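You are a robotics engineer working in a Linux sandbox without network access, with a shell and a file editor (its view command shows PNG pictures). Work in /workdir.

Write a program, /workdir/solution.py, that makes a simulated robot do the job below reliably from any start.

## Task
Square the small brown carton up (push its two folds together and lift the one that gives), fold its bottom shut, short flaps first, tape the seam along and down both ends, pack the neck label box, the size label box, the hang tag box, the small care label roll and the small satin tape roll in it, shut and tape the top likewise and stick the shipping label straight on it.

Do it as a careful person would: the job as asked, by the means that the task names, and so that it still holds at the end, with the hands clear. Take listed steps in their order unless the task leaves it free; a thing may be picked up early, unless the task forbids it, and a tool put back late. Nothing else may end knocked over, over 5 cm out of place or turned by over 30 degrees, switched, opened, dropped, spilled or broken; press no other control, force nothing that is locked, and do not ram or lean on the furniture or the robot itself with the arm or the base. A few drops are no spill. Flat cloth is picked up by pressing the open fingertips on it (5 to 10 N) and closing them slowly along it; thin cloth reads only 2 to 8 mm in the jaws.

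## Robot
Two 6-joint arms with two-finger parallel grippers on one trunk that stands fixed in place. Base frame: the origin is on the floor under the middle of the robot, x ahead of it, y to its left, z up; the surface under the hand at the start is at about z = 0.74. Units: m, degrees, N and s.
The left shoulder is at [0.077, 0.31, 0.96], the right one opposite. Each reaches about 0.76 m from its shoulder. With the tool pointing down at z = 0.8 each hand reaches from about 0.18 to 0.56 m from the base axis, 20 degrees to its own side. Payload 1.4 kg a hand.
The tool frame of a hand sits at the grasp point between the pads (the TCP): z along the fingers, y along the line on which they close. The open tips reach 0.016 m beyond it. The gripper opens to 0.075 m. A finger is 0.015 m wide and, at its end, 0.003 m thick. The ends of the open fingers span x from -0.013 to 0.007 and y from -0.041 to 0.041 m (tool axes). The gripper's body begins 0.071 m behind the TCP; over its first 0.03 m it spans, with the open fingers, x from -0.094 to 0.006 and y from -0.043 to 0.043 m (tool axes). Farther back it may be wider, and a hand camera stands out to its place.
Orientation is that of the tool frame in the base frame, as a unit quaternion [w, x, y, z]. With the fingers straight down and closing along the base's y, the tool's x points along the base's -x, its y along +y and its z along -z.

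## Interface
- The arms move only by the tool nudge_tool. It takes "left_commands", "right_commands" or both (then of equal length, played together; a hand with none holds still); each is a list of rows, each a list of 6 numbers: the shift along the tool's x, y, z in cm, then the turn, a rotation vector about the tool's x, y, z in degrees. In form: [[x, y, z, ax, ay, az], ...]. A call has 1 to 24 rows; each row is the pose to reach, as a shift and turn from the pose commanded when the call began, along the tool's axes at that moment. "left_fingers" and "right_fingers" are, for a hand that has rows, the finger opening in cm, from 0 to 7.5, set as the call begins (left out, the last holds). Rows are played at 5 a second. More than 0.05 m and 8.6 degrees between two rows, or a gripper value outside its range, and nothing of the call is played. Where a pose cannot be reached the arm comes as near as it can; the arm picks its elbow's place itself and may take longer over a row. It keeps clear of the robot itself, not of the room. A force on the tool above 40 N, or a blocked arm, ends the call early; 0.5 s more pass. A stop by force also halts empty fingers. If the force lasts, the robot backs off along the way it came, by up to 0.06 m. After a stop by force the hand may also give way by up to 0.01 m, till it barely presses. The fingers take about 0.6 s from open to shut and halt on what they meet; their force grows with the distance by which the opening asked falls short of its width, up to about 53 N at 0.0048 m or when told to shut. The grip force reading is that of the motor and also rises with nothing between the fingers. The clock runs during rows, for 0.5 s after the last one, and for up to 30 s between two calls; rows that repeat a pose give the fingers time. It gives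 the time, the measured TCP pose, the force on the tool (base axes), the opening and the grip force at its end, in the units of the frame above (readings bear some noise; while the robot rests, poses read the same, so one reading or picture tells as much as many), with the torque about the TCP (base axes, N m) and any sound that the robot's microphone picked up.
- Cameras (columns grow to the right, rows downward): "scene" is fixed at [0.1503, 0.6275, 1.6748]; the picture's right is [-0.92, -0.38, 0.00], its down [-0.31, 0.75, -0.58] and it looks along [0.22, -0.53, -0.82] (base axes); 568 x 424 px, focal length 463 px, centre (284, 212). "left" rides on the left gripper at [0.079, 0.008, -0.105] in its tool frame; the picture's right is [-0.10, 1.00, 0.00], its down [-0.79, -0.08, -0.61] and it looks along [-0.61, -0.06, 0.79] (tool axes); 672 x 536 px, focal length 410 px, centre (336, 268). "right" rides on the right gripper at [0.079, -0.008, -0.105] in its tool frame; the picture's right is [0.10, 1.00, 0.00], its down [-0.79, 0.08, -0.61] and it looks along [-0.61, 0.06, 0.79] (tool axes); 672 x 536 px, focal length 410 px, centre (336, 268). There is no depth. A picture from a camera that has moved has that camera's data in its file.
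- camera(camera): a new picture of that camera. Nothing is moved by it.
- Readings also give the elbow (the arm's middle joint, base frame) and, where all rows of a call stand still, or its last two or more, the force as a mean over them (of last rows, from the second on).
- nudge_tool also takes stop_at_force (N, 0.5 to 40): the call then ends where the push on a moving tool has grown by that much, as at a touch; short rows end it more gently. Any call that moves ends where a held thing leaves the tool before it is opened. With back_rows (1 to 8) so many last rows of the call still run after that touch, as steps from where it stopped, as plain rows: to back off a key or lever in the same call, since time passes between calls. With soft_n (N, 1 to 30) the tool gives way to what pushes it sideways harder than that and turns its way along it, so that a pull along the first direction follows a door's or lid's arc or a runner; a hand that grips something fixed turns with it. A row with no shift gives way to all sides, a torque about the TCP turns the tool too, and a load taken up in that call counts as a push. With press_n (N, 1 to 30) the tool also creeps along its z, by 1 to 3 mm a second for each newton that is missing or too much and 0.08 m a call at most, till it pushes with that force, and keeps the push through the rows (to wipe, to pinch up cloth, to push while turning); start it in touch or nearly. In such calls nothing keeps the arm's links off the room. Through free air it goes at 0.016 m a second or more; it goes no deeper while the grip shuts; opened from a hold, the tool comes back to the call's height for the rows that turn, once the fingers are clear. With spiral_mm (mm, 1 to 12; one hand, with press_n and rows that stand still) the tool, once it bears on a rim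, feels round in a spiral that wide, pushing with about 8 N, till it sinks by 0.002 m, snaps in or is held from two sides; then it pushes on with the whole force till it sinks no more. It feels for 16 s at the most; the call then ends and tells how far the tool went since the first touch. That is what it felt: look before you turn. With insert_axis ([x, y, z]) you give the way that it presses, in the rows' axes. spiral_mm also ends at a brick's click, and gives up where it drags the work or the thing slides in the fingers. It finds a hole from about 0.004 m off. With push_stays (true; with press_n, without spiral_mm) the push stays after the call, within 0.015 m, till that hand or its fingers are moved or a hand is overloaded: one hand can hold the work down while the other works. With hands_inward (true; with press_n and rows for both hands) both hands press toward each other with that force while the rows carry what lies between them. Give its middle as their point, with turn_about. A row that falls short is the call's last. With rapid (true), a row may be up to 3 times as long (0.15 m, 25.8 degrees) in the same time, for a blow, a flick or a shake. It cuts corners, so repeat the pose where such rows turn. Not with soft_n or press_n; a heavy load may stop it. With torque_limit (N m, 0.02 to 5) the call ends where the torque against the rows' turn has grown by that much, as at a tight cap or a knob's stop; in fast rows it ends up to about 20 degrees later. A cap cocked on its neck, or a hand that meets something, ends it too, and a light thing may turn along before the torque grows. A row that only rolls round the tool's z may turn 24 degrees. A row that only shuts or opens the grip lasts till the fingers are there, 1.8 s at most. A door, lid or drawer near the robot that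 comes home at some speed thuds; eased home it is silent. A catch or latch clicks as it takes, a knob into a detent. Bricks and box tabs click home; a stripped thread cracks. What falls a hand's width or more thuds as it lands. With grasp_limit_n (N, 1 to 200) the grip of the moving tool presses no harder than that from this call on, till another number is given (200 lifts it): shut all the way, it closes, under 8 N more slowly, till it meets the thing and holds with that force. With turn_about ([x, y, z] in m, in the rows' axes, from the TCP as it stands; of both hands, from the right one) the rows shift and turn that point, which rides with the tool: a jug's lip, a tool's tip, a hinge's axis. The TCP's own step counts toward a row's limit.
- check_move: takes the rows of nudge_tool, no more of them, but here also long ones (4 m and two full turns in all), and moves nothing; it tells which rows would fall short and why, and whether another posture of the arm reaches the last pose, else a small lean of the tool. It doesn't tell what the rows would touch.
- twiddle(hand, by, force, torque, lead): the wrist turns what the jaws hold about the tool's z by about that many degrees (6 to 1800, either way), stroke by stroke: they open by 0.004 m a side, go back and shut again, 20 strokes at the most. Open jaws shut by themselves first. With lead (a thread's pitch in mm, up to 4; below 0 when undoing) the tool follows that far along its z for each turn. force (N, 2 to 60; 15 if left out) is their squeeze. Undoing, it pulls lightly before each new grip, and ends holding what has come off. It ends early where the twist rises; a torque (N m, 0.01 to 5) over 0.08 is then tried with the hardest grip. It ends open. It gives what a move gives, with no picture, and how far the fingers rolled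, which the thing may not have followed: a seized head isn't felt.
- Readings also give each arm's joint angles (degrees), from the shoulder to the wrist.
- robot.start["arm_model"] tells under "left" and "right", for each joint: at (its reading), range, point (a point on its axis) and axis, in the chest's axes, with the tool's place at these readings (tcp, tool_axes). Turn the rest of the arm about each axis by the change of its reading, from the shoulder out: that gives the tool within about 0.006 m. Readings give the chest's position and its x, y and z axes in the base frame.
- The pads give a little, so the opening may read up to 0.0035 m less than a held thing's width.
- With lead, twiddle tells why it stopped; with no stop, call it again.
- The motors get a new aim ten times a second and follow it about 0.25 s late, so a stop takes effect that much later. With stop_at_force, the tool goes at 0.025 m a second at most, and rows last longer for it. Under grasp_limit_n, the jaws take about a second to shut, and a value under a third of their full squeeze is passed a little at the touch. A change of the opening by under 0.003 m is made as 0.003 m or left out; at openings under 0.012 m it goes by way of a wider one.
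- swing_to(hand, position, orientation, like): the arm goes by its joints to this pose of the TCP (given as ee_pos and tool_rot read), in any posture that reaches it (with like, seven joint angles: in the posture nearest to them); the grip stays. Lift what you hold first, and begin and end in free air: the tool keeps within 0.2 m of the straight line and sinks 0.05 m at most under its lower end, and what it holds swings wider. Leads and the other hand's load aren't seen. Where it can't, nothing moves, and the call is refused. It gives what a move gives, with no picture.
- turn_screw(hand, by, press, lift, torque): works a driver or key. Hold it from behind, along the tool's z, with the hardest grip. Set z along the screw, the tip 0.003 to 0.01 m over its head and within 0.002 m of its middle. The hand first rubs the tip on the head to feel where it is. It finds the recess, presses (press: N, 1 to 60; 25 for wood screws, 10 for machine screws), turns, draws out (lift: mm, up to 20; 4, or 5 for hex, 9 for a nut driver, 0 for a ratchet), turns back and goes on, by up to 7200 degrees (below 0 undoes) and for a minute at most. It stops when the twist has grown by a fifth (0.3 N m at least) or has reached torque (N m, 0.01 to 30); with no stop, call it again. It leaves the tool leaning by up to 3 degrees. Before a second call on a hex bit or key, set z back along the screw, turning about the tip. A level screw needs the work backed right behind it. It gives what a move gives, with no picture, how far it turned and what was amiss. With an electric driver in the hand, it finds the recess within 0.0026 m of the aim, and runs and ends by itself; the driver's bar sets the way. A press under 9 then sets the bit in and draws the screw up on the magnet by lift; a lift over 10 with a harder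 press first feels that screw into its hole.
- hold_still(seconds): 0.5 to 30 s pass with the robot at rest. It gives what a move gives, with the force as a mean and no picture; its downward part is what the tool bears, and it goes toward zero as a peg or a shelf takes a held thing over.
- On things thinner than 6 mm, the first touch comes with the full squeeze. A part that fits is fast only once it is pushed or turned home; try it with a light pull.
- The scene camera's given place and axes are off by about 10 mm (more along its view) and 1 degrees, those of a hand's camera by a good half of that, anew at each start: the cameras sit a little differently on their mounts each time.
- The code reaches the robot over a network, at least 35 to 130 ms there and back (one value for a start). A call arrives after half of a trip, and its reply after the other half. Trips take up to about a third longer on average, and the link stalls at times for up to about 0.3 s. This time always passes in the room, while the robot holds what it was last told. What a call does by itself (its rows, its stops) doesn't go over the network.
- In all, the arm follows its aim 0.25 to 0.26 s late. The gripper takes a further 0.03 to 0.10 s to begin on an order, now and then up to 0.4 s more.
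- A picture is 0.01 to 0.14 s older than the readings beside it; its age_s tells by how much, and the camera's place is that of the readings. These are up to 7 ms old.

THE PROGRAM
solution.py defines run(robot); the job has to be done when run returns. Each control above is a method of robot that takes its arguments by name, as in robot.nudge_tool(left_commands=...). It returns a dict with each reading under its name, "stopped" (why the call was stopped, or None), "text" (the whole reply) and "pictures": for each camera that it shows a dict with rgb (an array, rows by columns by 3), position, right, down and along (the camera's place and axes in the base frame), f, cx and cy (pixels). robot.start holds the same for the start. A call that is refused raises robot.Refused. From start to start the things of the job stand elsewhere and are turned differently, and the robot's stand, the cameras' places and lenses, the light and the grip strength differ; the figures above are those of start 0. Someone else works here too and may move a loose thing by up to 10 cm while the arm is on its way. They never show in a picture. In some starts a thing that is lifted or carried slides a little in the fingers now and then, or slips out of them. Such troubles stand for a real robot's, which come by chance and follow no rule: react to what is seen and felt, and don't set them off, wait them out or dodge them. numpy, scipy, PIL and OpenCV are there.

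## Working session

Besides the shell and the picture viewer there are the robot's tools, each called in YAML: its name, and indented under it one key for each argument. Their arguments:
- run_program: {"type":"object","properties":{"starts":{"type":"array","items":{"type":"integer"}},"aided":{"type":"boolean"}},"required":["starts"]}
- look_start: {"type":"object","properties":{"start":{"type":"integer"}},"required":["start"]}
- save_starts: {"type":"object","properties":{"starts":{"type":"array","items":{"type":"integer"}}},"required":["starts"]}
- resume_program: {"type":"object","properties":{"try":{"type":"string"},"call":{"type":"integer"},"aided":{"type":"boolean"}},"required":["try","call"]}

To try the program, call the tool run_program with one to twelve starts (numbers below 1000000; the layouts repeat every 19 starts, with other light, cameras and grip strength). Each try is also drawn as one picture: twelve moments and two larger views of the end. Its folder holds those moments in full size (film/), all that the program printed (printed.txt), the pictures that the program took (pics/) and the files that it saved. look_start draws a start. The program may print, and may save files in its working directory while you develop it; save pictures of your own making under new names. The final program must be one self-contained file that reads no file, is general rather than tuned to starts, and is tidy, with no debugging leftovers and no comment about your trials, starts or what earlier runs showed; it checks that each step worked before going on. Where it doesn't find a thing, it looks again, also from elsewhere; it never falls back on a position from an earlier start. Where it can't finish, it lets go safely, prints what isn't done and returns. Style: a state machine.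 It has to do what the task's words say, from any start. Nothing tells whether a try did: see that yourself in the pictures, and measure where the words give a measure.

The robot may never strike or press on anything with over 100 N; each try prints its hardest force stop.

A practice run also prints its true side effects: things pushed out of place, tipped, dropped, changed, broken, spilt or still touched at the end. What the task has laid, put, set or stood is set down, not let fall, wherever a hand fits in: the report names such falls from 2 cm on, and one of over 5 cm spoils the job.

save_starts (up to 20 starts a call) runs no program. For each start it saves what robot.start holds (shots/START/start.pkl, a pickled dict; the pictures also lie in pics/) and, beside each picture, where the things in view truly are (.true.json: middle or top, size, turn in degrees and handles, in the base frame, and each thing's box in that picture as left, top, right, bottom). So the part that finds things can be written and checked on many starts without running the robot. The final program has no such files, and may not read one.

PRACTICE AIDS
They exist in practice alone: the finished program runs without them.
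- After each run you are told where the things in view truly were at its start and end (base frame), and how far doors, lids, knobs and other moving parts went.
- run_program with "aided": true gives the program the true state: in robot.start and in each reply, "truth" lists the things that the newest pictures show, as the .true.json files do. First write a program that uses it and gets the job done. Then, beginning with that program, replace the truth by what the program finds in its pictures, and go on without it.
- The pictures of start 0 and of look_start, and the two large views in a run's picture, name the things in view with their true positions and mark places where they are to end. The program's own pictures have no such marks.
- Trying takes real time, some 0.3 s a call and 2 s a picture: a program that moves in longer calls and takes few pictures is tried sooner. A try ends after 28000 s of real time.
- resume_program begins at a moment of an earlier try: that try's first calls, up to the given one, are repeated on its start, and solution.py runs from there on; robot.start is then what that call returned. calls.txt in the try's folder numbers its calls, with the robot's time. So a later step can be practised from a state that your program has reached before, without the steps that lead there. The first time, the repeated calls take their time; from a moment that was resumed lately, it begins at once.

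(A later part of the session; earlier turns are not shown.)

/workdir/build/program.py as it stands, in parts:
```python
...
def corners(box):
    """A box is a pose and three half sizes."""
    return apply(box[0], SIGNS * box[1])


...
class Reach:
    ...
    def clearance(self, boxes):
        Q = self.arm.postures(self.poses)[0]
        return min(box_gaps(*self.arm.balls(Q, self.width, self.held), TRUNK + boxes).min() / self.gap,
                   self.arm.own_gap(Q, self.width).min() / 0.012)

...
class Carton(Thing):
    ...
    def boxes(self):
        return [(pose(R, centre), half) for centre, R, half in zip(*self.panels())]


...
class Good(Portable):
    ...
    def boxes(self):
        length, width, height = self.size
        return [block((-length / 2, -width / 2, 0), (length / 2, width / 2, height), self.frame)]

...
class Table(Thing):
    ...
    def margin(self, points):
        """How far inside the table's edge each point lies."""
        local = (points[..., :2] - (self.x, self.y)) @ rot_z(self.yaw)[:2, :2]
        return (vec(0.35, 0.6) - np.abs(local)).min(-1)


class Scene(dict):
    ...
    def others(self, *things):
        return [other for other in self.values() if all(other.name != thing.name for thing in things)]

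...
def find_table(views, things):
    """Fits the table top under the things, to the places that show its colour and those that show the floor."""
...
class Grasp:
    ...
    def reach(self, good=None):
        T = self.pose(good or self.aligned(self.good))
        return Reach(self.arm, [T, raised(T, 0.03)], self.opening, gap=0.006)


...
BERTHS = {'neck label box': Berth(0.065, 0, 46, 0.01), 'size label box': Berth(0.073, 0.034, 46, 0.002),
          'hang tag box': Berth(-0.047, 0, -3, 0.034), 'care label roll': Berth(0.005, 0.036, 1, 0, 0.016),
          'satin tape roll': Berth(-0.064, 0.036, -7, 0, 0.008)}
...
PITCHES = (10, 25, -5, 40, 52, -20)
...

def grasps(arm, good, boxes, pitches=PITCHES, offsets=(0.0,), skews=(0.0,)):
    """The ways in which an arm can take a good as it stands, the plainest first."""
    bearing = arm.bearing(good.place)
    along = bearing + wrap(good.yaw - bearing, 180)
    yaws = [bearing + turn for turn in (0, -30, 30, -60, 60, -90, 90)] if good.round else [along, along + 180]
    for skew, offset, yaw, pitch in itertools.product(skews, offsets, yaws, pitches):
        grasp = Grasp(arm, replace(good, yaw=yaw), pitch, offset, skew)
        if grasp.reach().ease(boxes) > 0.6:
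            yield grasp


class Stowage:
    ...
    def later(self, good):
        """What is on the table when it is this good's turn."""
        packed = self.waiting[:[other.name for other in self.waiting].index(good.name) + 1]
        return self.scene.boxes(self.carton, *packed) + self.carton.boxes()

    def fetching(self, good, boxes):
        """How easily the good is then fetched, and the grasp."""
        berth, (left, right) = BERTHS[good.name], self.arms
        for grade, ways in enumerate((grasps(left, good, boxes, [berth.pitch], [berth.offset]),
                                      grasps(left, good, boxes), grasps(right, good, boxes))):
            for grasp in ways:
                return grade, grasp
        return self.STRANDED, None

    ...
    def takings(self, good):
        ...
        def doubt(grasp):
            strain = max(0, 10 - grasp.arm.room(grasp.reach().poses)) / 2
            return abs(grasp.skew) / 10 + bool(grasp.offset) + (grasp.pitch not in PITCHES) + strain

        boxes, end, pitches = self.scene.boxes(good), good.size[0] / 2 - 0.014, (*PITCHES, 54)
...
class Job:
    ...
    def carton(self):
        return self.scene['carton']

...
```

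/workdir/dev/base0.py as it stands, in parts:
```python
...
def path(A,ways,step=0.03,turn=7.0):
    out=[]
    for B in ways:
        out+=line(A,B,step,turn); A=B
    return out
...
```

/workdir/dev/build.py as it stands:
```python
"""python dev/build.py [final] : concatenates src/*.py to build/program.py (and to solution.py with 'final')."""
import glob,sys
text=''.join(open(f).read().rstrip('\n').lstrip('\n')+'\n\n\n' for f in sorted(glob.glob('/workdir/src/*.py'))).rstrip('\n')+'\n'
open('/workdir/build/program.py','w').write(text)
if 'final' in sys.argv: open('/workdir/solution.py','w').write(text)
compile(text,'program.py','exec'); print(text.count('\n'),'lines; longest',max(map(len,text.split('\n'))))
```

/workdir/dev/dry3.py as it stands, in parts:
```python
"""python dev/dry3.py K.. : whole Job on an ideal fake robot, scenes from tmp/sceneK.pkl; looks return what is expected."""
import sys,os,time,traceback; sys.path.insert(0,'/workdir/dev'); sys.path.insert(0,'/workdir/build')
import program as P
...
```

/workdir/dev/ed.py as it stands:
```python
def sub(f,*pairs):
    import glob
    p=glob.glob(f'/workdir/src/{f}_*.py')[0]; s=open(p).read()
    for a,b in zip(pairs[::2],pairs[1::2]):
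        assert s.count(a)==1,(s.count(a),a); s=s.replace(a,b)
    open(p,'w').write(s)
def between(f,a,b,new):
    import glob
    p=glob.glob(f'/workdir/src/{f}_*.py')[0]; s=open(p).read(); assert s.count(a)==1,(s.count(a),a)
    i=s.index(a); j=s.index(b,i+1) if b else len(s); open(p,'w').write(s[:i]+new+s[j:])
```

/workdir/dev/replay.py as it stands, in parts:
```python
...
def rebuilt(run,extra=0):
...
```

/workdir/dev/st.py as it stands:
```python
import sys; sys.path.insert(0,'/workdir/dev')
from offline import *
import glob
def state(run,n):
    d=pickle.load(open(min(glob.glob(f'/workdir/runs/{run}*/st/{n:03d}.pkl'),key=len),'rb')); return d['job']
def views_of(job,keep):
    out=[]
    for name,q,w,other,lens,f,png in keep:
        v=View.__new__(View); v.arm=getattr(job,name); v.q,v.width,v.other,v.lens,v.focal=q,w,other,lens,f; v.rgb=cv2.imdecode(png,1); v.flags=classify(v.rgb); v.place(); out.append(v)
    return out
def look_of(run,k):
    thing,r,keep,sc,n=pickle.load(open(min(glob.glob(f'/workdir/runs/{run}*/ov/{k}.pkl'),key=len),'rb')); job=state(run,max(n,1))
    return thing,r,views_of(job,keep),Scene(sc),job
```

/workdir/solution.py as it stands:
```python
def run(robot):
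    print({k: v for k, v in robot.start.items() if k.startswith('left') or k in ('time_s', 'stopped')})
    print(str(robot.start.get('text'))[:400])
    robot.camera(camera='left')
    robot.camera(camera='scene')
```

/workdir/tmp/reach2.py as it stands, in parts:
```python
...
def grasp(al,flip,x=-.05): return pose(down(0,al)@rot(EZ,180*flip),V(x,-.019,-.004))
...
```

View /workdir/runs/107_start138/film.png

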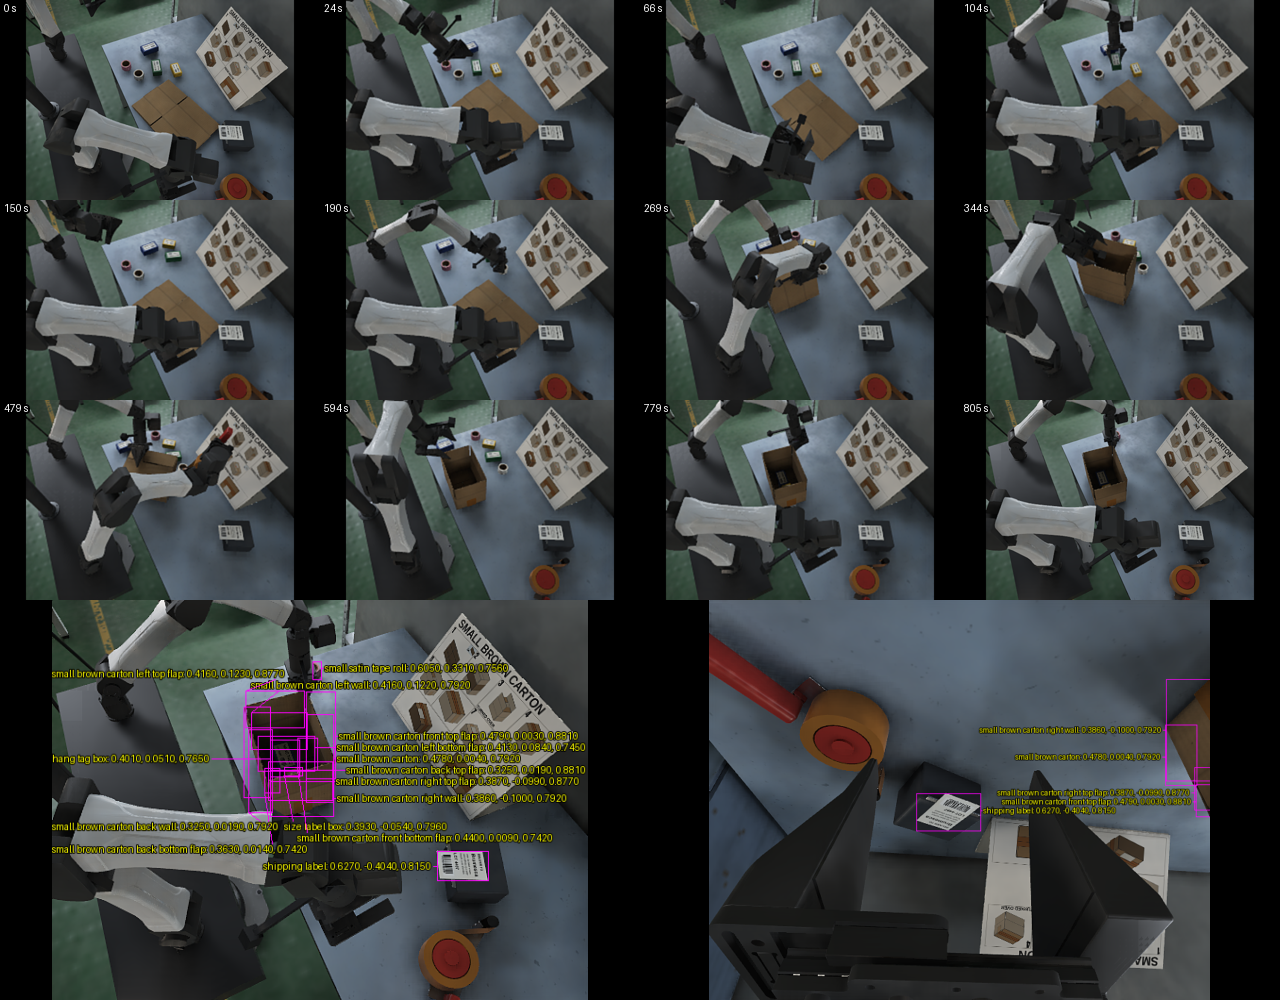

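```bash
cd /workdir; grep -n "^def block" -A22 src/a_geometry.py; sed -n 203,215p src/b_arm.py; grep -n "def boxes" -A10 src/e_models.py | sed -n 1,60p; grep -n "Stowage(" src/*.py; sed -n 1,58p src/k_job.py
```

```text
153:def block(low, high, T=np.eye(4)):
154-    low, high = vec(*low), vec(*high)
155-    return T @ pose(np.eye(3), (low + high) / 2), (high - low) / 2
156-
157-
158-def box_gaps(centres, radii, boxes):
159-    """The gap between each set of balls and each box."""
160-    gaps = []
161-    for T, half in boxes:
162-        d = np.abs((centres - T[:3, 3]) @ T[:3, :3]) - half
163-        gaps.append((np.linalg.norm(np.maximum(d, 0), axis=-1) + np.minimum(d.max(-1), 0) - radii).min(-1))
164-    return np.stack(gaps, -1)
165-
166-
167-def ball_gaps(centres, radii, others, other_radii):
168-    """The gap between each set of balls and its counterpart among the others."""
169-    squares = ((centres ** 2).sum(-1)[..., None] + (others ** 2).sum(-1)[..., None, :]
170-               - 2 * centres @ np.swapaxes(others, -1, -2))
171-    return (np.sqrt(np.maximum(squares, 0)) - radii[:, None] - other_radii).min((-1, -2))
172-
173-
174-def cylinder(x, y, radius, low, high, sides=24):
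175-    angles = np.arange(sides) * 360 / sides
    balls += [(x, y, -77, 15) for x in (-83, -58, -32, -7) for y in (-32, -11, 11, 32)]
    balls += [(-44, 0, z, 31) for z in (-112, -135, -158, -180)]
    balls += [(x, 0, -125, 11) for x in (0, 20, 40, 60)] + [(83, 0, -122, 21)]
    return np.array(balls) / 1000

133:    def boxes(self):
134-        return [(pose(R, centre), half) for centre, R, half in zip(*self.panels())]
135-
136-
137-ON_EDGE = rot(EX, 90)
138-
139-
140-@dataclass(frozen=True)
141-class Portable(Thing):
142-    """Something that is carried, and stands at the height base.
143-
--
190:    def boxes(self):
191-        length, width, height = self.size
192-        return [block((-length / 2, -width / 2, 0), (length / 2, width / 2, height), self.frame)]
193-
194-    def solids(self):
195-        if self.round:
196-            return [apply(self.frame, cylinder(0, 0, self.size[0] / 2, 0, self.size[2]))]
197-        return super().solids()
198-
199-    def turns(self, point):
200-        return [self.yaw] if self.round and not self.edge else super().turns(point)
--
258:    def boxes(self):
259-        return [block(low, high, self.frame) for low, high in (
260-            ((-0.154, -0.03, -0.029), (-0.01, -0.008, 0.018)), ((-0.017, -0.047, -0.029), (0.093, 0.063, 0.029)),
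261-            ((0.06, -0.063, -0.029), (0.154, 0.0, 0.027)))]
262-
263-
264-@dataclass(frozen=True)
265-class Feeder(Thing):
266-    """What the shipping label lies on; it has the label's place."""
267-    name, colour = 'label feeder', Colour.DARK
268-
269:    def boxes(self):
270-        return [block((-0.027, -0.06, 0), (0.093, 0.06, 0.075), self.frame)]
271-
272-
273-@dataclass(frozen=True)
274-class Label(Thing):
275-    """The shipping label; x runs from the end that overhangs the feeder to the end that lies on it."""
276-    z: float = TABLE + 0.075
277-    name, colour, supports = 'shipping label', Colour.WHITE, (Feeder, Carton)
278-
279-    @property
--
283:    def boxes(self):
284-        return [block((-0.0513, -0.033, 0), (0.0513, 0.033, 0), self.frame)]
285-
286-
287-@dataclass(frozen=True)
288-class Board(Thing):
289-    """The instruction board, which leans back along x from the middle of its foot."""
290-    name, colour, other_colours, period = 'board', Colour.WHITE, ~Colour.WHITE, 360
291-
292-    def marks(self):
293-        return [corners(self.slab(0.003))]
--
295:    def boxes(self):
src/k_job.py:210:        stowage = Stowage(self.layout, self.unpacked, packing, self.layout.keep_out(self.carton))
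src/k_job.py:587:        stowage = Stowage(self.layout, self.unpacked, carton)
# ------------------------------------------------------------------------------------------------ the job

def require(condition, trouble):
    if not condition:
        raise Setback(trouble)


class Job:
    """The state machine. A state is a method that does one step and returns the next state."""
    SETBACKS, VISITS = 5, 30
    STEPS = ('carton squared up', 'bottom shut and taped', 'goods packed', 'top shut and taped', 'label stuck on',
             'tape gun put back')

    def __init__(self, robot):
        self.rig, self.scene = Rig(robot), Scene()
        self.eyes, self.layout = Eyes(self.rig, self.scene), None
        self.arms = self.left, self.right = self.rig.arms
        self.state, self.done = self.survey, set()
        self.setbacks, self.visits = collections.Counter(), collections.Counter()
        self.unpacked, self.taken = [good.name for good in GOODS], {}
        self.gun_home = self.fallen = None

    def run(self):
        while self.state:
            self.step()
        missing = [step for step in self.STEPS if step not in self.done]
        print('Not done: ' + '; '.join(missing) if missing else 'The job is done.')

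    def step(self):
        state = self.recover if self.fallen else self.state
        name = state.__name__
        key = name, len(self.done), len(self.unpacked)
        self.visits[key] += 1
        try:
            require(self.visits[key] <= self.VISITS, 'no headway')
            self.state = state()
        except Setback as setback:
            print(f'{name}: {setback}')
            self.setbacks[key] += 1
            self.let_go()
            self.fallen = self.fallen or next((thing.name for thing in self.scene.values() if thing.edge), None)
            self.state = self.after_setback(name) if self.setbacks[key] <= self.SETBACKS else self.after_failure(name)

    def after_setback(self, name):
        """Most states look first and can simply be tried again; the others go by way of one that does."""
        detours = {self.review_tube: ('square_up', 'stand_up'), self.review_station: ('bring_to_station',),
                   self.review_flaps: ('fold_short_flaps', 'fold_far_flap', 'fold_near_flap', 'hold_down', 'start_tape',
                                       'run_tape', 'check_tape'),
                   self.review_turn: ('turn_over', 'pack'), self.check_label: ('stick_label',)}
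        return next((review for review, names in detours.items() if name in names), self.state)

    def after_failure(self, name):
        self.fallen = None
        if name == 'withdraw':
            return None
        return self.return_gun if self.gun_home and name != 'return_gun' else self.withdraw

    @property
```

```bash
cd /workdir; python - <<'EOF'
import sys; sys.path.insert(0,'/workdir/dev')
from ed import *
sub('j','''def grasps(arm, good, boxes, pitches''','''def surroundings(carton):
    """The carton with the room that a hand is to leave round it, for the sake of the camera's corners."""
    return [(T, half + 0.013) for T, half in carton.boxes()]


def grasps(arm, good, boxes, pitches''',
'''        return self.scene.boxes(self.carton, *packed) + self.carton.boxes()
''','''        return self.scene.boxes(self.carton, *packed)
''',
'''        berth, (left, right) = BERTHS[good.name], self.arms
''','''        berth, (left, right), boxes = BERTHS[good.name], self.arms, boxes + surroundings(self.carton)
''',
'''        """What is on the table when it is this good's turn."""''','''        """What else than the carton is on the table when it is this good's turn."""''',
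'''            return abs(grasp.skew) / 10 + bool(grasp.offset) + (grasp.pitch not in PITCHES) + strain
''','''            cramped = grasp.reach().clearance(surroundings(self.scene['carton'])) < 0.6
            return abs(grasp.skew) / 10 + bool(grasp.offset) + (grasp.pitch not in PITCHES) + strain + cramped / 2
''')
EOF
python dev/build.py; cat dev/dry3.py | head -60; (time timeout 500 python dev/dry3.py 5 6 -q > tmp/d1.txt 2>&1 &  time timeout 500 python dev/dry3.py 8 0 -q > tmp/d2.txt 2>&1; wait); tail -30 tmp/d1.txt tmp/d2.txt
```

```text
3051 lines; longest 120
"""python dev/dry3.py K.. : whole Job on an ideal fake robot, scenes from tmp/sceneK.pkl; looks return what is expected."""
import sys,os,time,traceback; sys.path.insert(0,'/workdir/dev'); sys.path.insert(0,'/workdir/build')
import program as P
from dry2 import *
np.set_printoptions(suppress=True,precision=3,linewidth=200)
class Fake3(Fake):
    block=None; pics=0
    def nudge_tool(s,**k):
        for h in s.T:
            if k.get(h+'_fingers')==0 and s.block: k[h+'_fingers']=s.block*100
        return super().nudge_tool(**k)
    def reply(s):
        r=super().reply()
        if s.rig:
            for a in s.rig.arms: pass
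        return r
def dry(k,verbose=True):
    R=Fake3(k%19); job=P.Job(R); R.rig=job.rig; sc,tb=pickle.load(open(f'/workdir/tmp/scene{k}.pkl','rb'))
    def survey():
        job.scene.update(sc); job.scene.note(P.Table(*pickle.load(open('/workdir/tmp/tables.pkl','rb'))[k]))
    job.eyes.survey=survey
    def photo(arm): R.pics+=1; return type('V',(),dict(camera=arm.tool(arm.aim)@arm.lens,arm=arm))()
    job.rig.photograph=photo
    job.eyes.match=lambda states,views,spreads: job.scene.note(states[0])
    job.eyes.glance=lambda good,arm: (photo(arm),job.scene.note(good))[1]
    def share(points,aside,normal,tint,arm):
        job.eyes.shoot({arm: points}, job.scene.boxes(), (0.2, 0.36), (20, 85), side=3 * unit(normal + EZ)); return 1.0
    job.eyes.taped=share
    play=job.rig.play
    def ideal(*m,**o):
        play(*m,**o); job.rig.sounds.append('rip')
        for a in job.arms: a.q=a.aim
    job.rig.play=ideal
    take=job.grip
    def take2(arm,thing,T,width,*a,**kw):
        R.block=width
        try: take(arm,thing,T,width,*a,**kw)
        finally: R.block=None
    job.grip=take2
    P.gun_shift=lambda a,b:0; P.fit=lambda thing,*a:(thing,1.0)
    req=P.require
    def require(c,t):
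        if not c and not any(w in t for w in ('missed','slid off','no label')): req(c,t)
    P.require=require
    out=[]; n=0
    def pr(*a):
        print(*a); e=sys.exc_info()[2]
        if e: print('   ',[(f.name,f.line[:70]) for f in traceback.extract_tb(e)[1:3]])
    P.print=pr
    while job.state:
        name=job.state.__name__; t0,c0=R.t,time.process_time(); b=sum(job.setbacks.values())
        job.step(); out.append(f'{name} {R.t-t0:.0f}s/{time.process_time()-c0:.1f}')
        if name=='survey':
            L=job.layout; print(k,'blank',L.blank.place,'bottom',L.bottom.place,'spit',L.spit.place,'top',L.top.place,'gun',sc['tape gun'].place,'->',L.parked.place)
        if sum(job.setbacks.values())>b: n+=1
        if n>=2: break
    P.require=req
    if verbose: print(k,', '.join(out))
    print(k,'time',round(R.t),'calls',R.calls,'pics',R.pics,'done',len(job.done)); return job
if __name__=='__main__':
real	1m8.028s
user	1m6.174s
sys	0m0.835s

real	1m27.172s
user	2m31.715s
sys	0m1.814s
tail: option used in invalid context -- 3
```

```bash
cd /workdir; cat tmp/d1.txt tmp/d2.txt; python dev/build.py final; cp solution.py tmp/solution_108.py; rm -rf tmp/src_108; cp -r src tmp/src_108; python -m pyflakes solution.py 2>&1 | head
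python - <<'EOF'
import sys; sys.path.insert(0,'/workdir/dev')
from replay import *
np.set_printoptions(precision=3,suppress=True)
job,views=rebuilt('102_start139')
sc=job.scene; t=sc['table']; print([(x.name,round(float(t.margin(x.place)),3)) for x in sc.values()]); print(find_table(views,sc.others(t)))
EOF
```

```text
5 blank [ 0.42  0.01 -3.  ] bottom [ 0.41  0.   43.  ] spit [0.41 0.01 0.  ] top [ 0.43 -0.02 43.  ] gun [  0.483  -0.609 -12.786] -> [ 0.45  -0.625 36.194]
5 time 862 calls 373 pics 91 done 6
6 blank [  0.42   0.17 -11.  ] bottom [ 0.41  0.   43.  ] spit [0.35 0.01 0.  ] top [ 0.43  0.   43.  ] gun [ 0.331 -0.423 -7.496] -> [ 0.325 -0.475 42.56 ]
6 time 832 calls 360 pics 89 done 6
8 blank [ 0.46  0.03 -3.  ] bottom [ 0.43 -0.02 43.  ] spit [0.45 0.01 0.  ] top [ 0.45 -0.02 43.  ] gun [ 0.58  -0.51   5.932] -> [ 0.525 -0.5   52.727]
8 time 870 calls 380 pics 103 done 6
0 blank [ 0.42  0.01 -3.  ] bottom [ 0.41  0.   43.  ] spit [0.39 0.01 0.  ] top [ 0.43 -0.02 43.  ] gun [  0.551  -0.57  -13.878] -> [ 0.5   -0.55  46.396]
0 time 880 calls 381 pics 95 done 6
3051 lines; longest 120
python3.13: No module named pyflakes
board [ 0.624  0.236 -4.416] q0.65
tape gun [ 0.329 -0.422 -7.82 ] q0.91
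shipping label [ 0.512 -0.228 -2.161] q0.95
neck label box [  0.421   0.203 -78.495] q0.94
size label box [0.22  0.428 9.531] q0.26
hang tag box [  0.441   0.454 -13.605] q0.86
satin tape roll [0.264 0.278 0.   ] q0.84
care label roll [0.401 0.332 0.   ] q0.90
carton [  0.35    0.007 -32.964] feeder [ 0.512 -0.228 -2.161] table [ 0.5  0.  -1.5]
blank [  0.42   0.13 -11.  ] stood [ 0.39  0.   -3.  ] bottom [ 0.39 -0.04 35.  ] spit [0.35 0.01 0.  ] top [ 0.43  0.   43.  ] parked [ 0.325 -0.475 42.56 ]
[('carton', 0.2), ('table', 0.35), ('board', 0.233), ('tape gun', 0.174), ('shipping label', 0.332), ('neck label box', 0.265), ('size label box', 0.058), ('hang tag box', 0.148), ('satin tape roll', 0.106), ('care label roll', 0.243), ('label feeder', 0.332)]
Table(x=np.float64(0.5), y=np.float64(0.0), yaw=np.float64(-1.5))
```

run_program:
  starts: [149,150,151,152,153,154,155,156,157,158,159,160]

```text
start 149: the program ran to its end; ended at 1121 s after 596 calls; force stops 0; side effects: none; picture: runs/108_start149/film.png
truly, at the start (base frame, m): small brown carton middle [0.468, -0.025, 0.742], turned -83.0 degrees; neck label box middle [0.498, 0.177, 0.757], turned -170.0 degrees; small brown carton inside top [0.423, -0.03, 0.818], turned -83.0 degrees; size label box middle [0.685, 0.249, 0.755], turned 117.0 degrees; hang tag box middle [0.342, 0.269, 0.758], turned 54.0 degrees; small care label roll middle [0.387, 0.146, 0.756], turned -14.0 degrees; small satin tape roll middle [0.656, 0.108, 0.756], turned 9.0 degrees; shipping label middle [0.652, -0.32, 0.815], turned -63.0 degrees; small brown carton front bottom flap middle [0.38, -0.035, 0.742], turned to 0.0 degrees (shut 90.0, open 0.0); small brown carton back bottom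 flap middle [0.397, -0.184, 0.751], turned to 0.0 degrees (shut 90.0, open 0.0); small brown carton left bottom flap middle [0.379, 0.0, 0.748], turned to 0.0 degrees (shut 90.0, open 0.0); small brown carton right bottom flap middle [0.405, -0.219, 0.744], turned to -0.0 degrees (shut 90.0, open 0.0); small brown carton back wall middle [0.485, -0.174, 0.751], turned to 178.0 degrees (shut 90.0, open 0.0); small brown carton left wall middle [0.464, 0.01, 0.748], turned to 2.0 degrees (shut 90.0, open 0.0); small brown carton right wall middle [0.489, -0.209, 0.744], turned to 2.0 degrees (shut 90.0, open 0.0); small brown carton left top flap middle [0.548, 0.02, 0.748], turned to 0.0 degrees (shut 90.0, open 0.0)
truly, at the end (base frame, m): small brown carton middle [0.485, 0.041, 0.792], turned -45.0 degrees; shipping label middle [0.458, 0.015, 0.845], turned 44.0 degrees; red tape gun middle [0.542, -0.497, 0.769], turned -8.0 degrees; small brown carton left wall middle [0.353, 0.064, 0.792], turned to 87.5 degrees (shut 90.0, open 0.0); small brown carton back wall middle [0.38, -0.072, 0.792], turned to 92.5 degrees (shut 90.0, open 0.0); small brown carton left top flap middle [0.381, 0.038, 0.839], turned to 89.7 degrees (shut 90.0, open 0.0); small brown carton back top flap middle [0.407, -0.045, 0.843], turned to 89.9 degrees (shut 90.0, open 0.0); small brown carton right top flap middle [0.483, -0.069, 0.839], turned to 89.7 degrees (shut 90.0, open 0.0); small brown carton right wall middle [0.511, -0.095, 0.792], turned to 87.5 degrees (shut 90.0, open 0.0)
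truly, parts that move: small brown carton front bottom flap turns from 90 (shut) to 0 (open) degrees: 0 at the start, 0 to 90.3 on the way, 90 at the end; small brown carton back bottom flap turns from 90 (shut) to 0 (open) degrees: 0 at the start, -13.5 to 90.3 on the way, 90 at the end; small brown carton left bottom flap turns from 90 (shut) to 0 (open) degrees: 0 at the start, -0.2 to 106.6 on the way, 89.7 at the end; small brown carton right bottom flap turns from 90 (shut) to 0 (open) degrees: -0 at the start, -0.6 to 115.3 on the way, 89.7 at the end; small brown carton back wall turns from 90 (shut) to 0 (open) degrees: 178 at the start, 45 to 178 on the way, 92.5 at the end; small brown carton left wall turns from 90 (shut) to 0 (open) degrees: 2 at the start, 2 to 135 on the way, 87.5 at the end; small brown carton right wall turns from 90 (shut) to 0 (open) degrees: 2 at the start, 2 to 135 on the way, 87.5 at the end; small brown carton left top flap turns from 90 (shut) to 0 (open) degrees: 0 at the start, -0.9 to 105.4 on the way, 89.7 at the end
clear_space: the size label box is not where it was
run_tape: the tape broke on the way
The job is done.

start 150: the program ran to its end; ended at 1035 s after 537 calls; force stops 0; side effects: none; picture: runs/108_start150/film.png
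truly, at the start (base frame, m): small brown carton middle [0.385, 0.005, 0.742], turned -64.0 degrees; neck label box middle [0.358, 0.337, 0.757], turned -123.0 degrees; small brown carton inside top [0.345, -0.015, 0.818], turned -64.0 degrees; size label box middle [0.223, 0.212, 0.755], turned -110.0 degrees; hang tag box middle [0.329, 0.198, 0.758], turned -53.0 degrees; small care label roll middle [0.574, 0.1, 0.756], turned -126.0 degrees; small satin tape roll middle [0.436, 0.225, 0.756], turned -14.0 degrees; shipping label middle [0.522, -0.364, 0.815], turned -112.0 degrees; small brown carton left wall middle [0.37, 0.037, 0.748], turned to 2.0 degrees (shut 90.0, open 0.0); small brown carton left bottom flap middle [0.294, -0.001, 0.748], turned to 0.0 degrees (shut 90.0, open 0.0); red tape gun middle [0.401, -0.579, 0.769], turned 15.0 degrees; small brown carton left top flap middle [0.446, 0.074, 0.748], turned to 0.0 degrees (shut 90.0, open 0.0); small brown carton front bottom flap middle [0.305, -0.034, 0.742], turned to 0.0 degrees (shut 90.0, open 0.0); small brown carton front top flap middle [0.465, 0.044, 0.742], turned to 0.0 degrees (shut 90.0, open 0.0); label feeder middle [0.553, -0.376, 0.777], turned -112.0 degrees; small brown carton right bottom flap middle [0.39, -0.199, 0.744], turned to -0.0 degrees (shut 90.0, open 0.0)
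truly, at the end (base frame, m): small brown carton middle [0.472, 0.005, 0.792], turned -68.0 degrees; shipping label middle [0.44, -0.012, 0.845], turned 23.0 degrees; red tape gun middle [0.401, -0.58, 0.769], turned 15.0 degrees; label feeder middle [0.553, -0.376, 0.777], turned -112.0 degrees; small brown carton right top flap middle [0.428, -0.095, 0.839], turned to 89.9 degrees (shut 90.0, open 0.0); small brown carton right wall middle [0.444, -0.13, 0.792], turned to 87.4 degrees (shut 90.0, open 0.0); small brown carton left wall middle [0.36, 0.077, 0.792], turned to 87.4 degrees (shut 90.0, open 0.0); small brown carton back top flap middle [0.367, -0.044, 0.843], turned to 90.0 degrees (shut 90.0, open 0.0); small brown carton left top flap middle [0.376, 0.043, 0.839], turned to 89.9 degrees (shut 90.0, open 0.0); small brown carton back wall middle [0.332, -0.058, 0.792], turned to 92.6 degrees (shut 90.0, open 0.0)
truly, parts that move: small brown carton left wall turns from 90 (shut) to 0 (open) degrees: 2 at the start, 2 to 135 on the way, 87.4 at the end; small brown carton left bottom flap turns from 90 (shut) to 0 (open) degrees: 0 at the start, -1.1 to 104.9 on the way, 89.7 at the end; small brown carton left top flap turns from 90 (shut) to 0 (open) degrees: 0 at the start, -1.1 to 104.6 on the way, 89.9 at the end; small brown carton front bottom flap turns from 90 (shut) to 0 (open) degrees: 0 at the start, 0 to 90.3 on the way, 90 at the end; small brown carton front top flap turns from 90 (shut) to 0 (open) degrees: 0 at the start, -2.3 to 90.3 on the way, 90.2 at the end; small brown carton right bottom flap turns from 90 (shut) to 0 (open) degrees: -0 at the start, -0.6 to 115.2 on the way, 89.7 at the end; small brown carton back bottom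 flap turns from 90 (shut) to 0 (open) degrees: 0 at the start, -15 to 90.3 on the way, 90 at the end; small brown carton right wall turns from 90 (shut) to 0 (open) degrees: 2 at the start, 2 to 135 on the way, 87.4 at the end
clear_space: the hang tag box is not where it was
The job is done.

start 151: the program ran to its end; ended at 1001 s after 548 calls; force stops 0; side effects: none; picture: runs/108_start151/film.png
truly, at the start (base frame, m): small brown carton middle [0.331, 0.002, 0.742], turned -96.0 degrees; neck label box middle [0.385, 0.38, 0.757], turned 164.0 degrees; small brown carton inside top [0.286, 0.006, 0.818], turned -96.0 degrees; size label box middle [0.411, 0.23, 0.755], turned 143.0 degrees; hang tag box middle [0.237, 0.204, 0.758], turned -70.0 degrees; small care label roll middle [0.558, 0.418, 0.756], turned -103.0 degrees; small satin tape roll middle [0.525, 0.324, 0.756], turned 172.0 degrees; shipping label middle [0.507, -0.265, 0.815], turned -68.0 degrees; small brown carton left bottom flap middle [0.25, 0.046, 0.748], turned to 0.0 degrees (shut 90.0, open 0.0); small brown carton front bottom flap middle [0.242, 0.011, 0.742], turned to 0.0 degrees (shut 90.0, open 0.0); small brown carton left wall middle [0.335, 0.037, 0.748], turned to 2.0 degrees (shut 90.0, open 0.0); small brown carton back bottom flap middle [0.226, -0.138, 0.751], turned to 0.0 degrees (shut 90.0, open 0.0); small brown carton back wall middle [0.315, -0.147, 0.751], turned to 178.0 degrees (shut 90.0, open 0.0); small brown carton left top flap middle [0.419, 0.027, 0.748], turned to 0.0 degrees (shut 90.0, open 0.0); small brown carton front top flap middle [0.419, -0.008, 0.742], turned to 0.0 degrees (shut 90.0, open 0.0); small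 brown carton right bottom flap middle [0.227, -0.173, 0.744], turned to -0.0 degrees (shut 90.0, open 0.0)
truly, at the end (base frame, m): small brown carton middle [0.482, 0.04, 0.792], turned -45.0 degrees; shipping label middle [0.448, 0.015, 0.845], turned 45.0 degrees; red tape gun middle [0.43, -0.458, 0.769], turned 11.0 degrees; label feeder middle [0.538, -0.253, 0.777], turned -68.0 degrees; small brown carton back wall middle [0.377, -0.072, 0.792], turned to 91.6 degrees (shut 90.0, open 0.0); small brown carton left wall middle [0.35, 0.063, 0.792], turned to 88.4 degrees (shut 90.0, open 0.0); small brown carton back top flap middle [0.404, -0.045, 0.843], turned to 90.0 degrees (shut 90.0, open 0.0); small brown carton left top flap middle [0.378, 0.037, 0.839], turned to 89.9 degrees (shut 90.0, open 0.0); small brown carton right top flap middle [0.481, -0.068, 0.839], turned to 89.9 degrees (shut 90.0, open 0.0); small brown carton right wall middle [0.509, -0.094, 0.792], turned to 88.4 degrees (shut 90.0, open 0.0)
truly, parts that move: small brown carton left bottom flap turns from 90 (shut) to 0 (open) degrees: 0 at the start, -0.1 to 105.7 on the way, 89.7 at the end; small brown carton front bottom flap turns from 90 (shut) to 0 (open) degrees: 0 at the start, 0 to 90.3 on the way, 90 at the end; small brown carton left wall turns from 90 (shut) to 0 (open) degrees: 2 at the start, 2 to 135 on the way, 88.4 at the end; small brown carton back bottom flap turns from 90 (shut) to 0 (open) degrees: 0 at the start, -13.5 to 90.3 on the way, 90 at the end; small brown carton back wall turns from 90 (shut) to 0 (open) degrees: 178 at the start, 45 to 178 on the way, 91.6 at the end; small brown carton left top flap turns from 90 (shut) to 0 (open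) degrees: 0 at the start, -1 to 102.5 on the way, 89.9 at the end; small brown carton front top flap turns from 90 (shut) to 0 (open) degrees: 0 at the start, -2.1 to 90.3 on the way, 90.2 at the end; small brown carton right bottom flap turns from 90 (shut) to 0 (open) degrees: -0 at the start, -0.7 to 116.4 on the way, 89.7 at the end
The job is done.

start 152: the program ran to its end; ended at 1109 s after 565 calls; force stops 0; side effects: none; picture: runs/108_start152/film.png
truly, at the start (base frame, m): neck label box middle [0.6, -0.098, 0.757], turned 15.0 degrees; small brown carton inside top [0.347, -0.1, 0.818], turned -87.0 degrees; size label box middle [0.469, 0.23, 0.755], turned -1.0 degrees; hang tag box middle [0.553, 0.065, 0.758], turned -7.0 degrees; small care label roll middle [0.398, 0.107, 0.756], turned 32.0 degrees; small satin tape roll middle [0.622, 0.155, 0.756], turned -75.0 degrees; shipping label middle [0.736, -0.398, 0.815], turned -77.0 degrees; small brown carton back bottom flap middle [0.31, -0.252, 0.751], turned to 0.0 degrees (shut 90.0, open 0.0); small brown carton back wall middle [0.399, -0.248, 0.751], turned to 178.0 degrees (shut 90.0, open 0.0); small brown carton right bottom flap middle [0.316, -0.287, 0.744], turned to -0.0 degrees (shut 90.0, open 0.0); small brown carton right wall middle [0.401, -0.283, 0.744], turned to 2.0 degrees (shut 90.0, open 0.0); small brown carton front bottom flap middle [0.303, -0.103, 0.742], turned to 0.0 degrees (shut 90.0, open 0.0); small brown carton left bottom flap middle [0.305, -0.067, 0.748], turned to 0.0 degrees (shut 90.0, open 0.0); small brown carton back top flap middle [0.488, -0.243, 0.751], turned to 0.0 degrees (shut 90.0, open 0.0); small brown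 carton left wall middle [0.39, -0.063, 0.748], turned to 2.0 degrees (shut 90.0, open 0.0); small brown carton front top flap middle [0.48, -0.094, 0.742], turned to 0.0 degrees (shut 90.0, open 0.0)
truly, at the end (base frame, m): small brown carton middle [0.487, 0.043, 0.792], turned -46.0 degrees; shipping label middle [0.456, 0.016, 0.845], turned 46.0 degrees; red tape gun middle [0.551, -0.57, 0.769], turned -12.0 degrees; small brown carton left wall middle [0.356, 0.067, 0.792], turned to 87.5 degrees (shut 90.0, open 0.0); small brown carton back wall middle [0.382, -0.069, 0.792], turned to 92.5 degrees (shut 90.0, open 0.0); small brown carton left top flap middle [0.384, 0.041, 0.839], turned to 90.0 degrees (shut 90.0, open 0.0); small brown carton back top flap middle [0.409, -0.042, 0.843], turned to 90.0 degrees (shut 90.0, open 0.0); small brown carton right top flap middle [0.485, -0.067, 0.839], turned to 90.0 degrees (shut 90.0, open 0.0); small brown carton right wall middle [0.513, -0.093, 0.792], turned to 87.5 degrees (shut 90.0, open 0.0)
truly, parts that move: small brown carton back bottom flap turns from 90 (shut) to 0 (open) degrees: 0 at the start, -14.9 to 90.3 on the way, 90 at the end; small brown carton back wall turns from 90 (shut) to 0 (open) degrees: 178 at the start, 45 to 178 on the way, 92.5 at the end; small brown carton right bottom flap turns from 90 (shut) to 0 (open) degrees: -0 at the start, -0.7 to 116.2 on the way, 89.7 at the end; small brown carton right wall turns from 90 (shut) to 0 (open) degrees: 2 at the start, 2 to 135 on the way, 87.5 at the end; small brown carton front bottom flap turns from 90 (shut) to 0 (open) degrees: 0 at the start, 0 to 90.3 on the way, 90 at the end; small brown carton left bottom flap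 turns from 90 (shut) to 0 (open) degrees: 0 at the start, -0.7 to 106.6 on the way, 89.7 at the end; small brown carton back top flap turns from 90 (shut) to 0 (open) degrees: 0 at the start, -0.1 to 90.3 on the way, 90 at the end; small brown carton left wall turns from 90 (shut) to 0 (open) degrees: 2 at the start, 2 to 135 on the way, 87.5 at the end
The job is done.

start 153: the program ran to its end; ended at 798 s after 423 calls; force stops 0; side effects: none; picture: runs/108_start153/film.png
truly, at the start (base frame, m): small brown carton middle [0.26, -0.195, 0.742], turned -116.0 degrees; neck label box middle [0.318, 0.024, 0.757], turned 42.0 degrees; small brown carton inside top [0.219, -0.175, 0.818], turned -116.0 degrees; size label box middle [0.423, 0.1, 0.755], turned 9.0 degrees; hang tag box middle [0.432, -0.31, 0.758], turned -178.0 degrees; small care label roll middle [0.555, -0.108, 0.756], turned -15.0 degrees; small satin tape roll middle [0.511, -0.24, 0.756], turned -67.0 degrees; shipping label middle [0.194, -0.531, 0.815], turned -156.0 degrees; small brown carton back top flap middle [0.275, -0.368, 0.751], turned to 0.0 degrees (shut 90.0, open 0.0); small brown carton back wall middle [0.195, -0.33, 0.751], turned to 178.0 degrees (shut 90.0, open 0.0); small brown carton front top flap middle [0.34, -0.233, 0.742], turned to 0.0 degrees (shut 90.0, open 0.0); small brown carton left top flap middle [0.351, -0.2, 0.748], turned to 0.0 degrees (shut 90.0, open 0.0); label feeder middle [0.208, -0.561, 0.777], turned -156.0 degrees; small brown carton back bottom flap middle [0.115, -0.291, 0.751], turned to 0.0 degrees (shut 90.0, open 0.0); small brown carton left wall middle [0.275, -0.163, 0.748], turned to 2.0 degrees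 (shut 90.0, open 0.0); leaflet middle [0.574, -0.438, 0.873], turned -132.0 degrees
truly, at the end (base frame, m): small brown carton middle [0.456, 0.009, 0.792], turned -92.0 degrees; neck label box middle [0.377, -0.053, 0.764], turned -90.0 degrees; small brown carton inside top [0.379, 0.011, 0.748], turned -92.0 degrees; size label box middle [0.374, -0.06, 0.796], turned 91.0 degrees; hang tag box middle [0.72, -0.164, 0.758], turned -154.0 degrees; small care label roll middle [0.606, -0.164, 0.756], turned -17.0 degrees; small satin tape roll middle [0.585, -0.216, 0.756], turned -144.0 degrees; shipping label middle [0.194, -0.531, 0.815], turned -156.0 degrees; label feeder middle [0.208, -0.561, 0.777], turned -156.0 degrees; leaflet middle [0.574, -0.438, 0.873], turned -132.0 degrees; small brown carton left top flap middle [0.383, 0.122, 0.877], turned to -1.3 degrees (shut 90.0, open 0.0); small brown carton right top flap middle [0.376, -0.102, 0.877], turned to 0.7 degrees (shut 90.0, open 0.0); small brown carton left wall middle [0.383, 0.121, 0.792], turned to 88.1 degrees (shut 90.0, open 0.0); small brown carton right wall middle [0.376, -0.103, 0.792], turned to 88.1 degrees (shut 90.0, open 0.0); small brown carton back top flap middle [0.303, 0.009, 0.881], turned to 0.5 degrees (shut 90.0, open 0.0); small brown carton left bottom flap middle [0.383, 0.083, 0.746], turned to 89.8 degrees (shut 90.0, open 0.0)
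truly, parts that move: small brown carton back top flap turns from 90 (shut) to 0 (open) degrees: 0 at the start, 0 to 2.4 on the way, 0.5 at the end; small brown carton back wall turns from 90 (shut) to 0 (open) degrees: 178 at the start, 45 to 178 on the way, 91.9 at the end; small brown carton front top flap turns from 90 (shut) to 0 (open) degrees: 0 at the start, -1.7 to 1.4 on the way, 0.7 at the end; small brown carton left top flap turns from 90 (shut) to 0 (open) degrees: 0 at the start, -1.3 to 0 on the way, -1.3 at the end; small brown carton back bottom flap turns from 90 (shut) to 0 (open) degrees: 0 at the start, -13.1 to 90.3 on the way, 90.1 at the end; small brown carton left wall turns from 90 (shut) to 0 (open) degrees: 2 at the start, 2 to 135 on the way, 88.1 at the end; small brown carton front bottom flap turns from 90 (shut) to 0 (open) degrees: 0 at the start, 0 to 90.3 on the way, 90.1 at the end; small brown carton right top flap turns from 90 (shut) to 0 (open) degrees: -0 at the start, -0.1 to 1.1 on the way, 0.7 at the end
there is no better place for the hang tag box yet
there is no better place for the hang tag box yet
there is no better place for the satin tape roll yet
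pack: the hang tag box is out of reach
pack: the hang tag box is out of reach
pack: the hang tag box is out of reach
pack: the hang tag box is out of reach
pack: the hang tag box is out of reach
pack: the hang tag box is out of reach
Not done: goods packed; top shut and taped; label stuck on

start 154: the program ran to its end; ended at 961 s after 496 calls; force stops 0; side effects: none; picture: runs/108_start154/film.png
truly, at the start (base frame, m): small brown carton middle [0.458, 0.011, 0.742], turned -100.0 degrees; neck label box middle [0.515, 0.242, 0.757], turned 44.0 degrees; small brown carton inside top [0.414, 0.019, 0.818], turned -100.0 degrees; size label box middle [0.348, 0.349, 0.755], turned -109.0 degrees; hang tag box middle [0.474, 0.443, 0.758], turned 141.0 degrees; small care label roll middle [0.388, 0.227, 0.756], turned -144.0 degrees; small satin tape roll middle [0.627, 0.275, 0.756], turned -70.0 degrees; shipping label middle [0.703, -0.262, 0.815], turned -77.0 degrees; small brown carton back bottom flap middle [0.344, -0.12, 0.751], turned to 0.0 degrees (shut 90.0, open 0.0); small brown carton front bottom flap middle [0.37, 0.027, 0.742], turned to 0.0 degrees (shut 90.0, open 0.0); small brown carton left bottom flap middle [0.38, 0.061, 0.748], turned to 0.0 degrees (shut 90.0, open 0.0); small brown carton back wall middle [0.431, -0.136, 0.751], turned to 178.0 degrees (shut 90.0, open 0.0); small brown carton left wall middle [0.464, 0.046, 0.748], turned to 2.0 degrees (shut 90.0, open 0.0); small brown carton right wall middle [0.425, -0.171, 0.744], turned to 2.0 degrees (shut 90.0, open 0.0); small brown carton back top flap middle [0.519, -0.152, 0.751], turned to 0.0 degrees (shut 90.0, open 0.0); small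 brown carton front top flap middle [0.545, -0.004, 0.742], turned to 0.0 degrees (shut 90.0, open 0.0)
truly, at the end (base frame, m): small brown carton middle [0.485, 0.039, 0.792], turned -45.0 degrees; shipping label middle [0.459, 0.008, 0.845], turned 46.0 degrees; red tape gun middle [0.472, -0.445, 0.769], turned 10.0 degrees; small brown carton back wall middle [0.381, -0.074, 0.792], turned to 92.5 degrees (shut 90.0, open 0.0); small brown carton left wall middle [0.354, 0.061, 0.792], turned to 87.5 degrees (shut 90.0, open 0.0); small brown carton back top flap middle [0.408, -0.047, 0.843], turned to 90.0 degrees (shut 90.0, open 0.0); small brown carton left top flap middle [0.382, 0.036, 0.839], turned to 90.0 degrees (shut 90.0, open 0.0); small brown carton right top flap middle [0.484, -0.071, 0.839], turned to 90.0 degrees (shut 90.0, open 0.0); small brown carton right wall middle [0.512, -0.097, 0.792], turned to 87.5 degrees (shut 90.0, open 0.0)
truly, parts that move: small brown carton back bottom flap turns from 90 (shut) to 0 (open) degrees: 0 at the start, -14 to 90.3 on the way, 90 at the end; small brown carton front bottom flap turns from 90 (shut) to 0 (open) degrees: 0 at the start, 0 to 90.3 on the way, 90 at the end; small brown carton left bottom flap turns from 90 (shut) to 0 (open) degrees: 0 at the start, -0.4 to 105.4 on the way, 89.7 at the end; small brown carton back wall turns from 90 (shut) to 0 (open) degrees: 178 at the start, 45 to 178 on the way, 92.5 at the end; small brown carton left wall turns from 90 (shut) to 0 (open) degrees: 2 at the start, 2 to 135 on the way, 87.5 at the end; small brown carton right wall turns from 90 (shut) to 0 (open) degrees: 2 at the start, 2 to 135 on the way, 87.5 at the end; small brown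 carton back top flap turns from 90 (shut) to 0 (open) degrees: 0 at the start, 0 to 90.3 on the way, 90 at the end; small brown carton front top flap turns from 90 (shut) to 0 (open) degrees: 0 at the start, -2 to 90.3 on the way, 90.3 at the end
The job is done.

start 155: the program ran to its end; ended at 1204 s after 704 calls; force stops 0; side effects: none; picture: runs/108_start155/film.png
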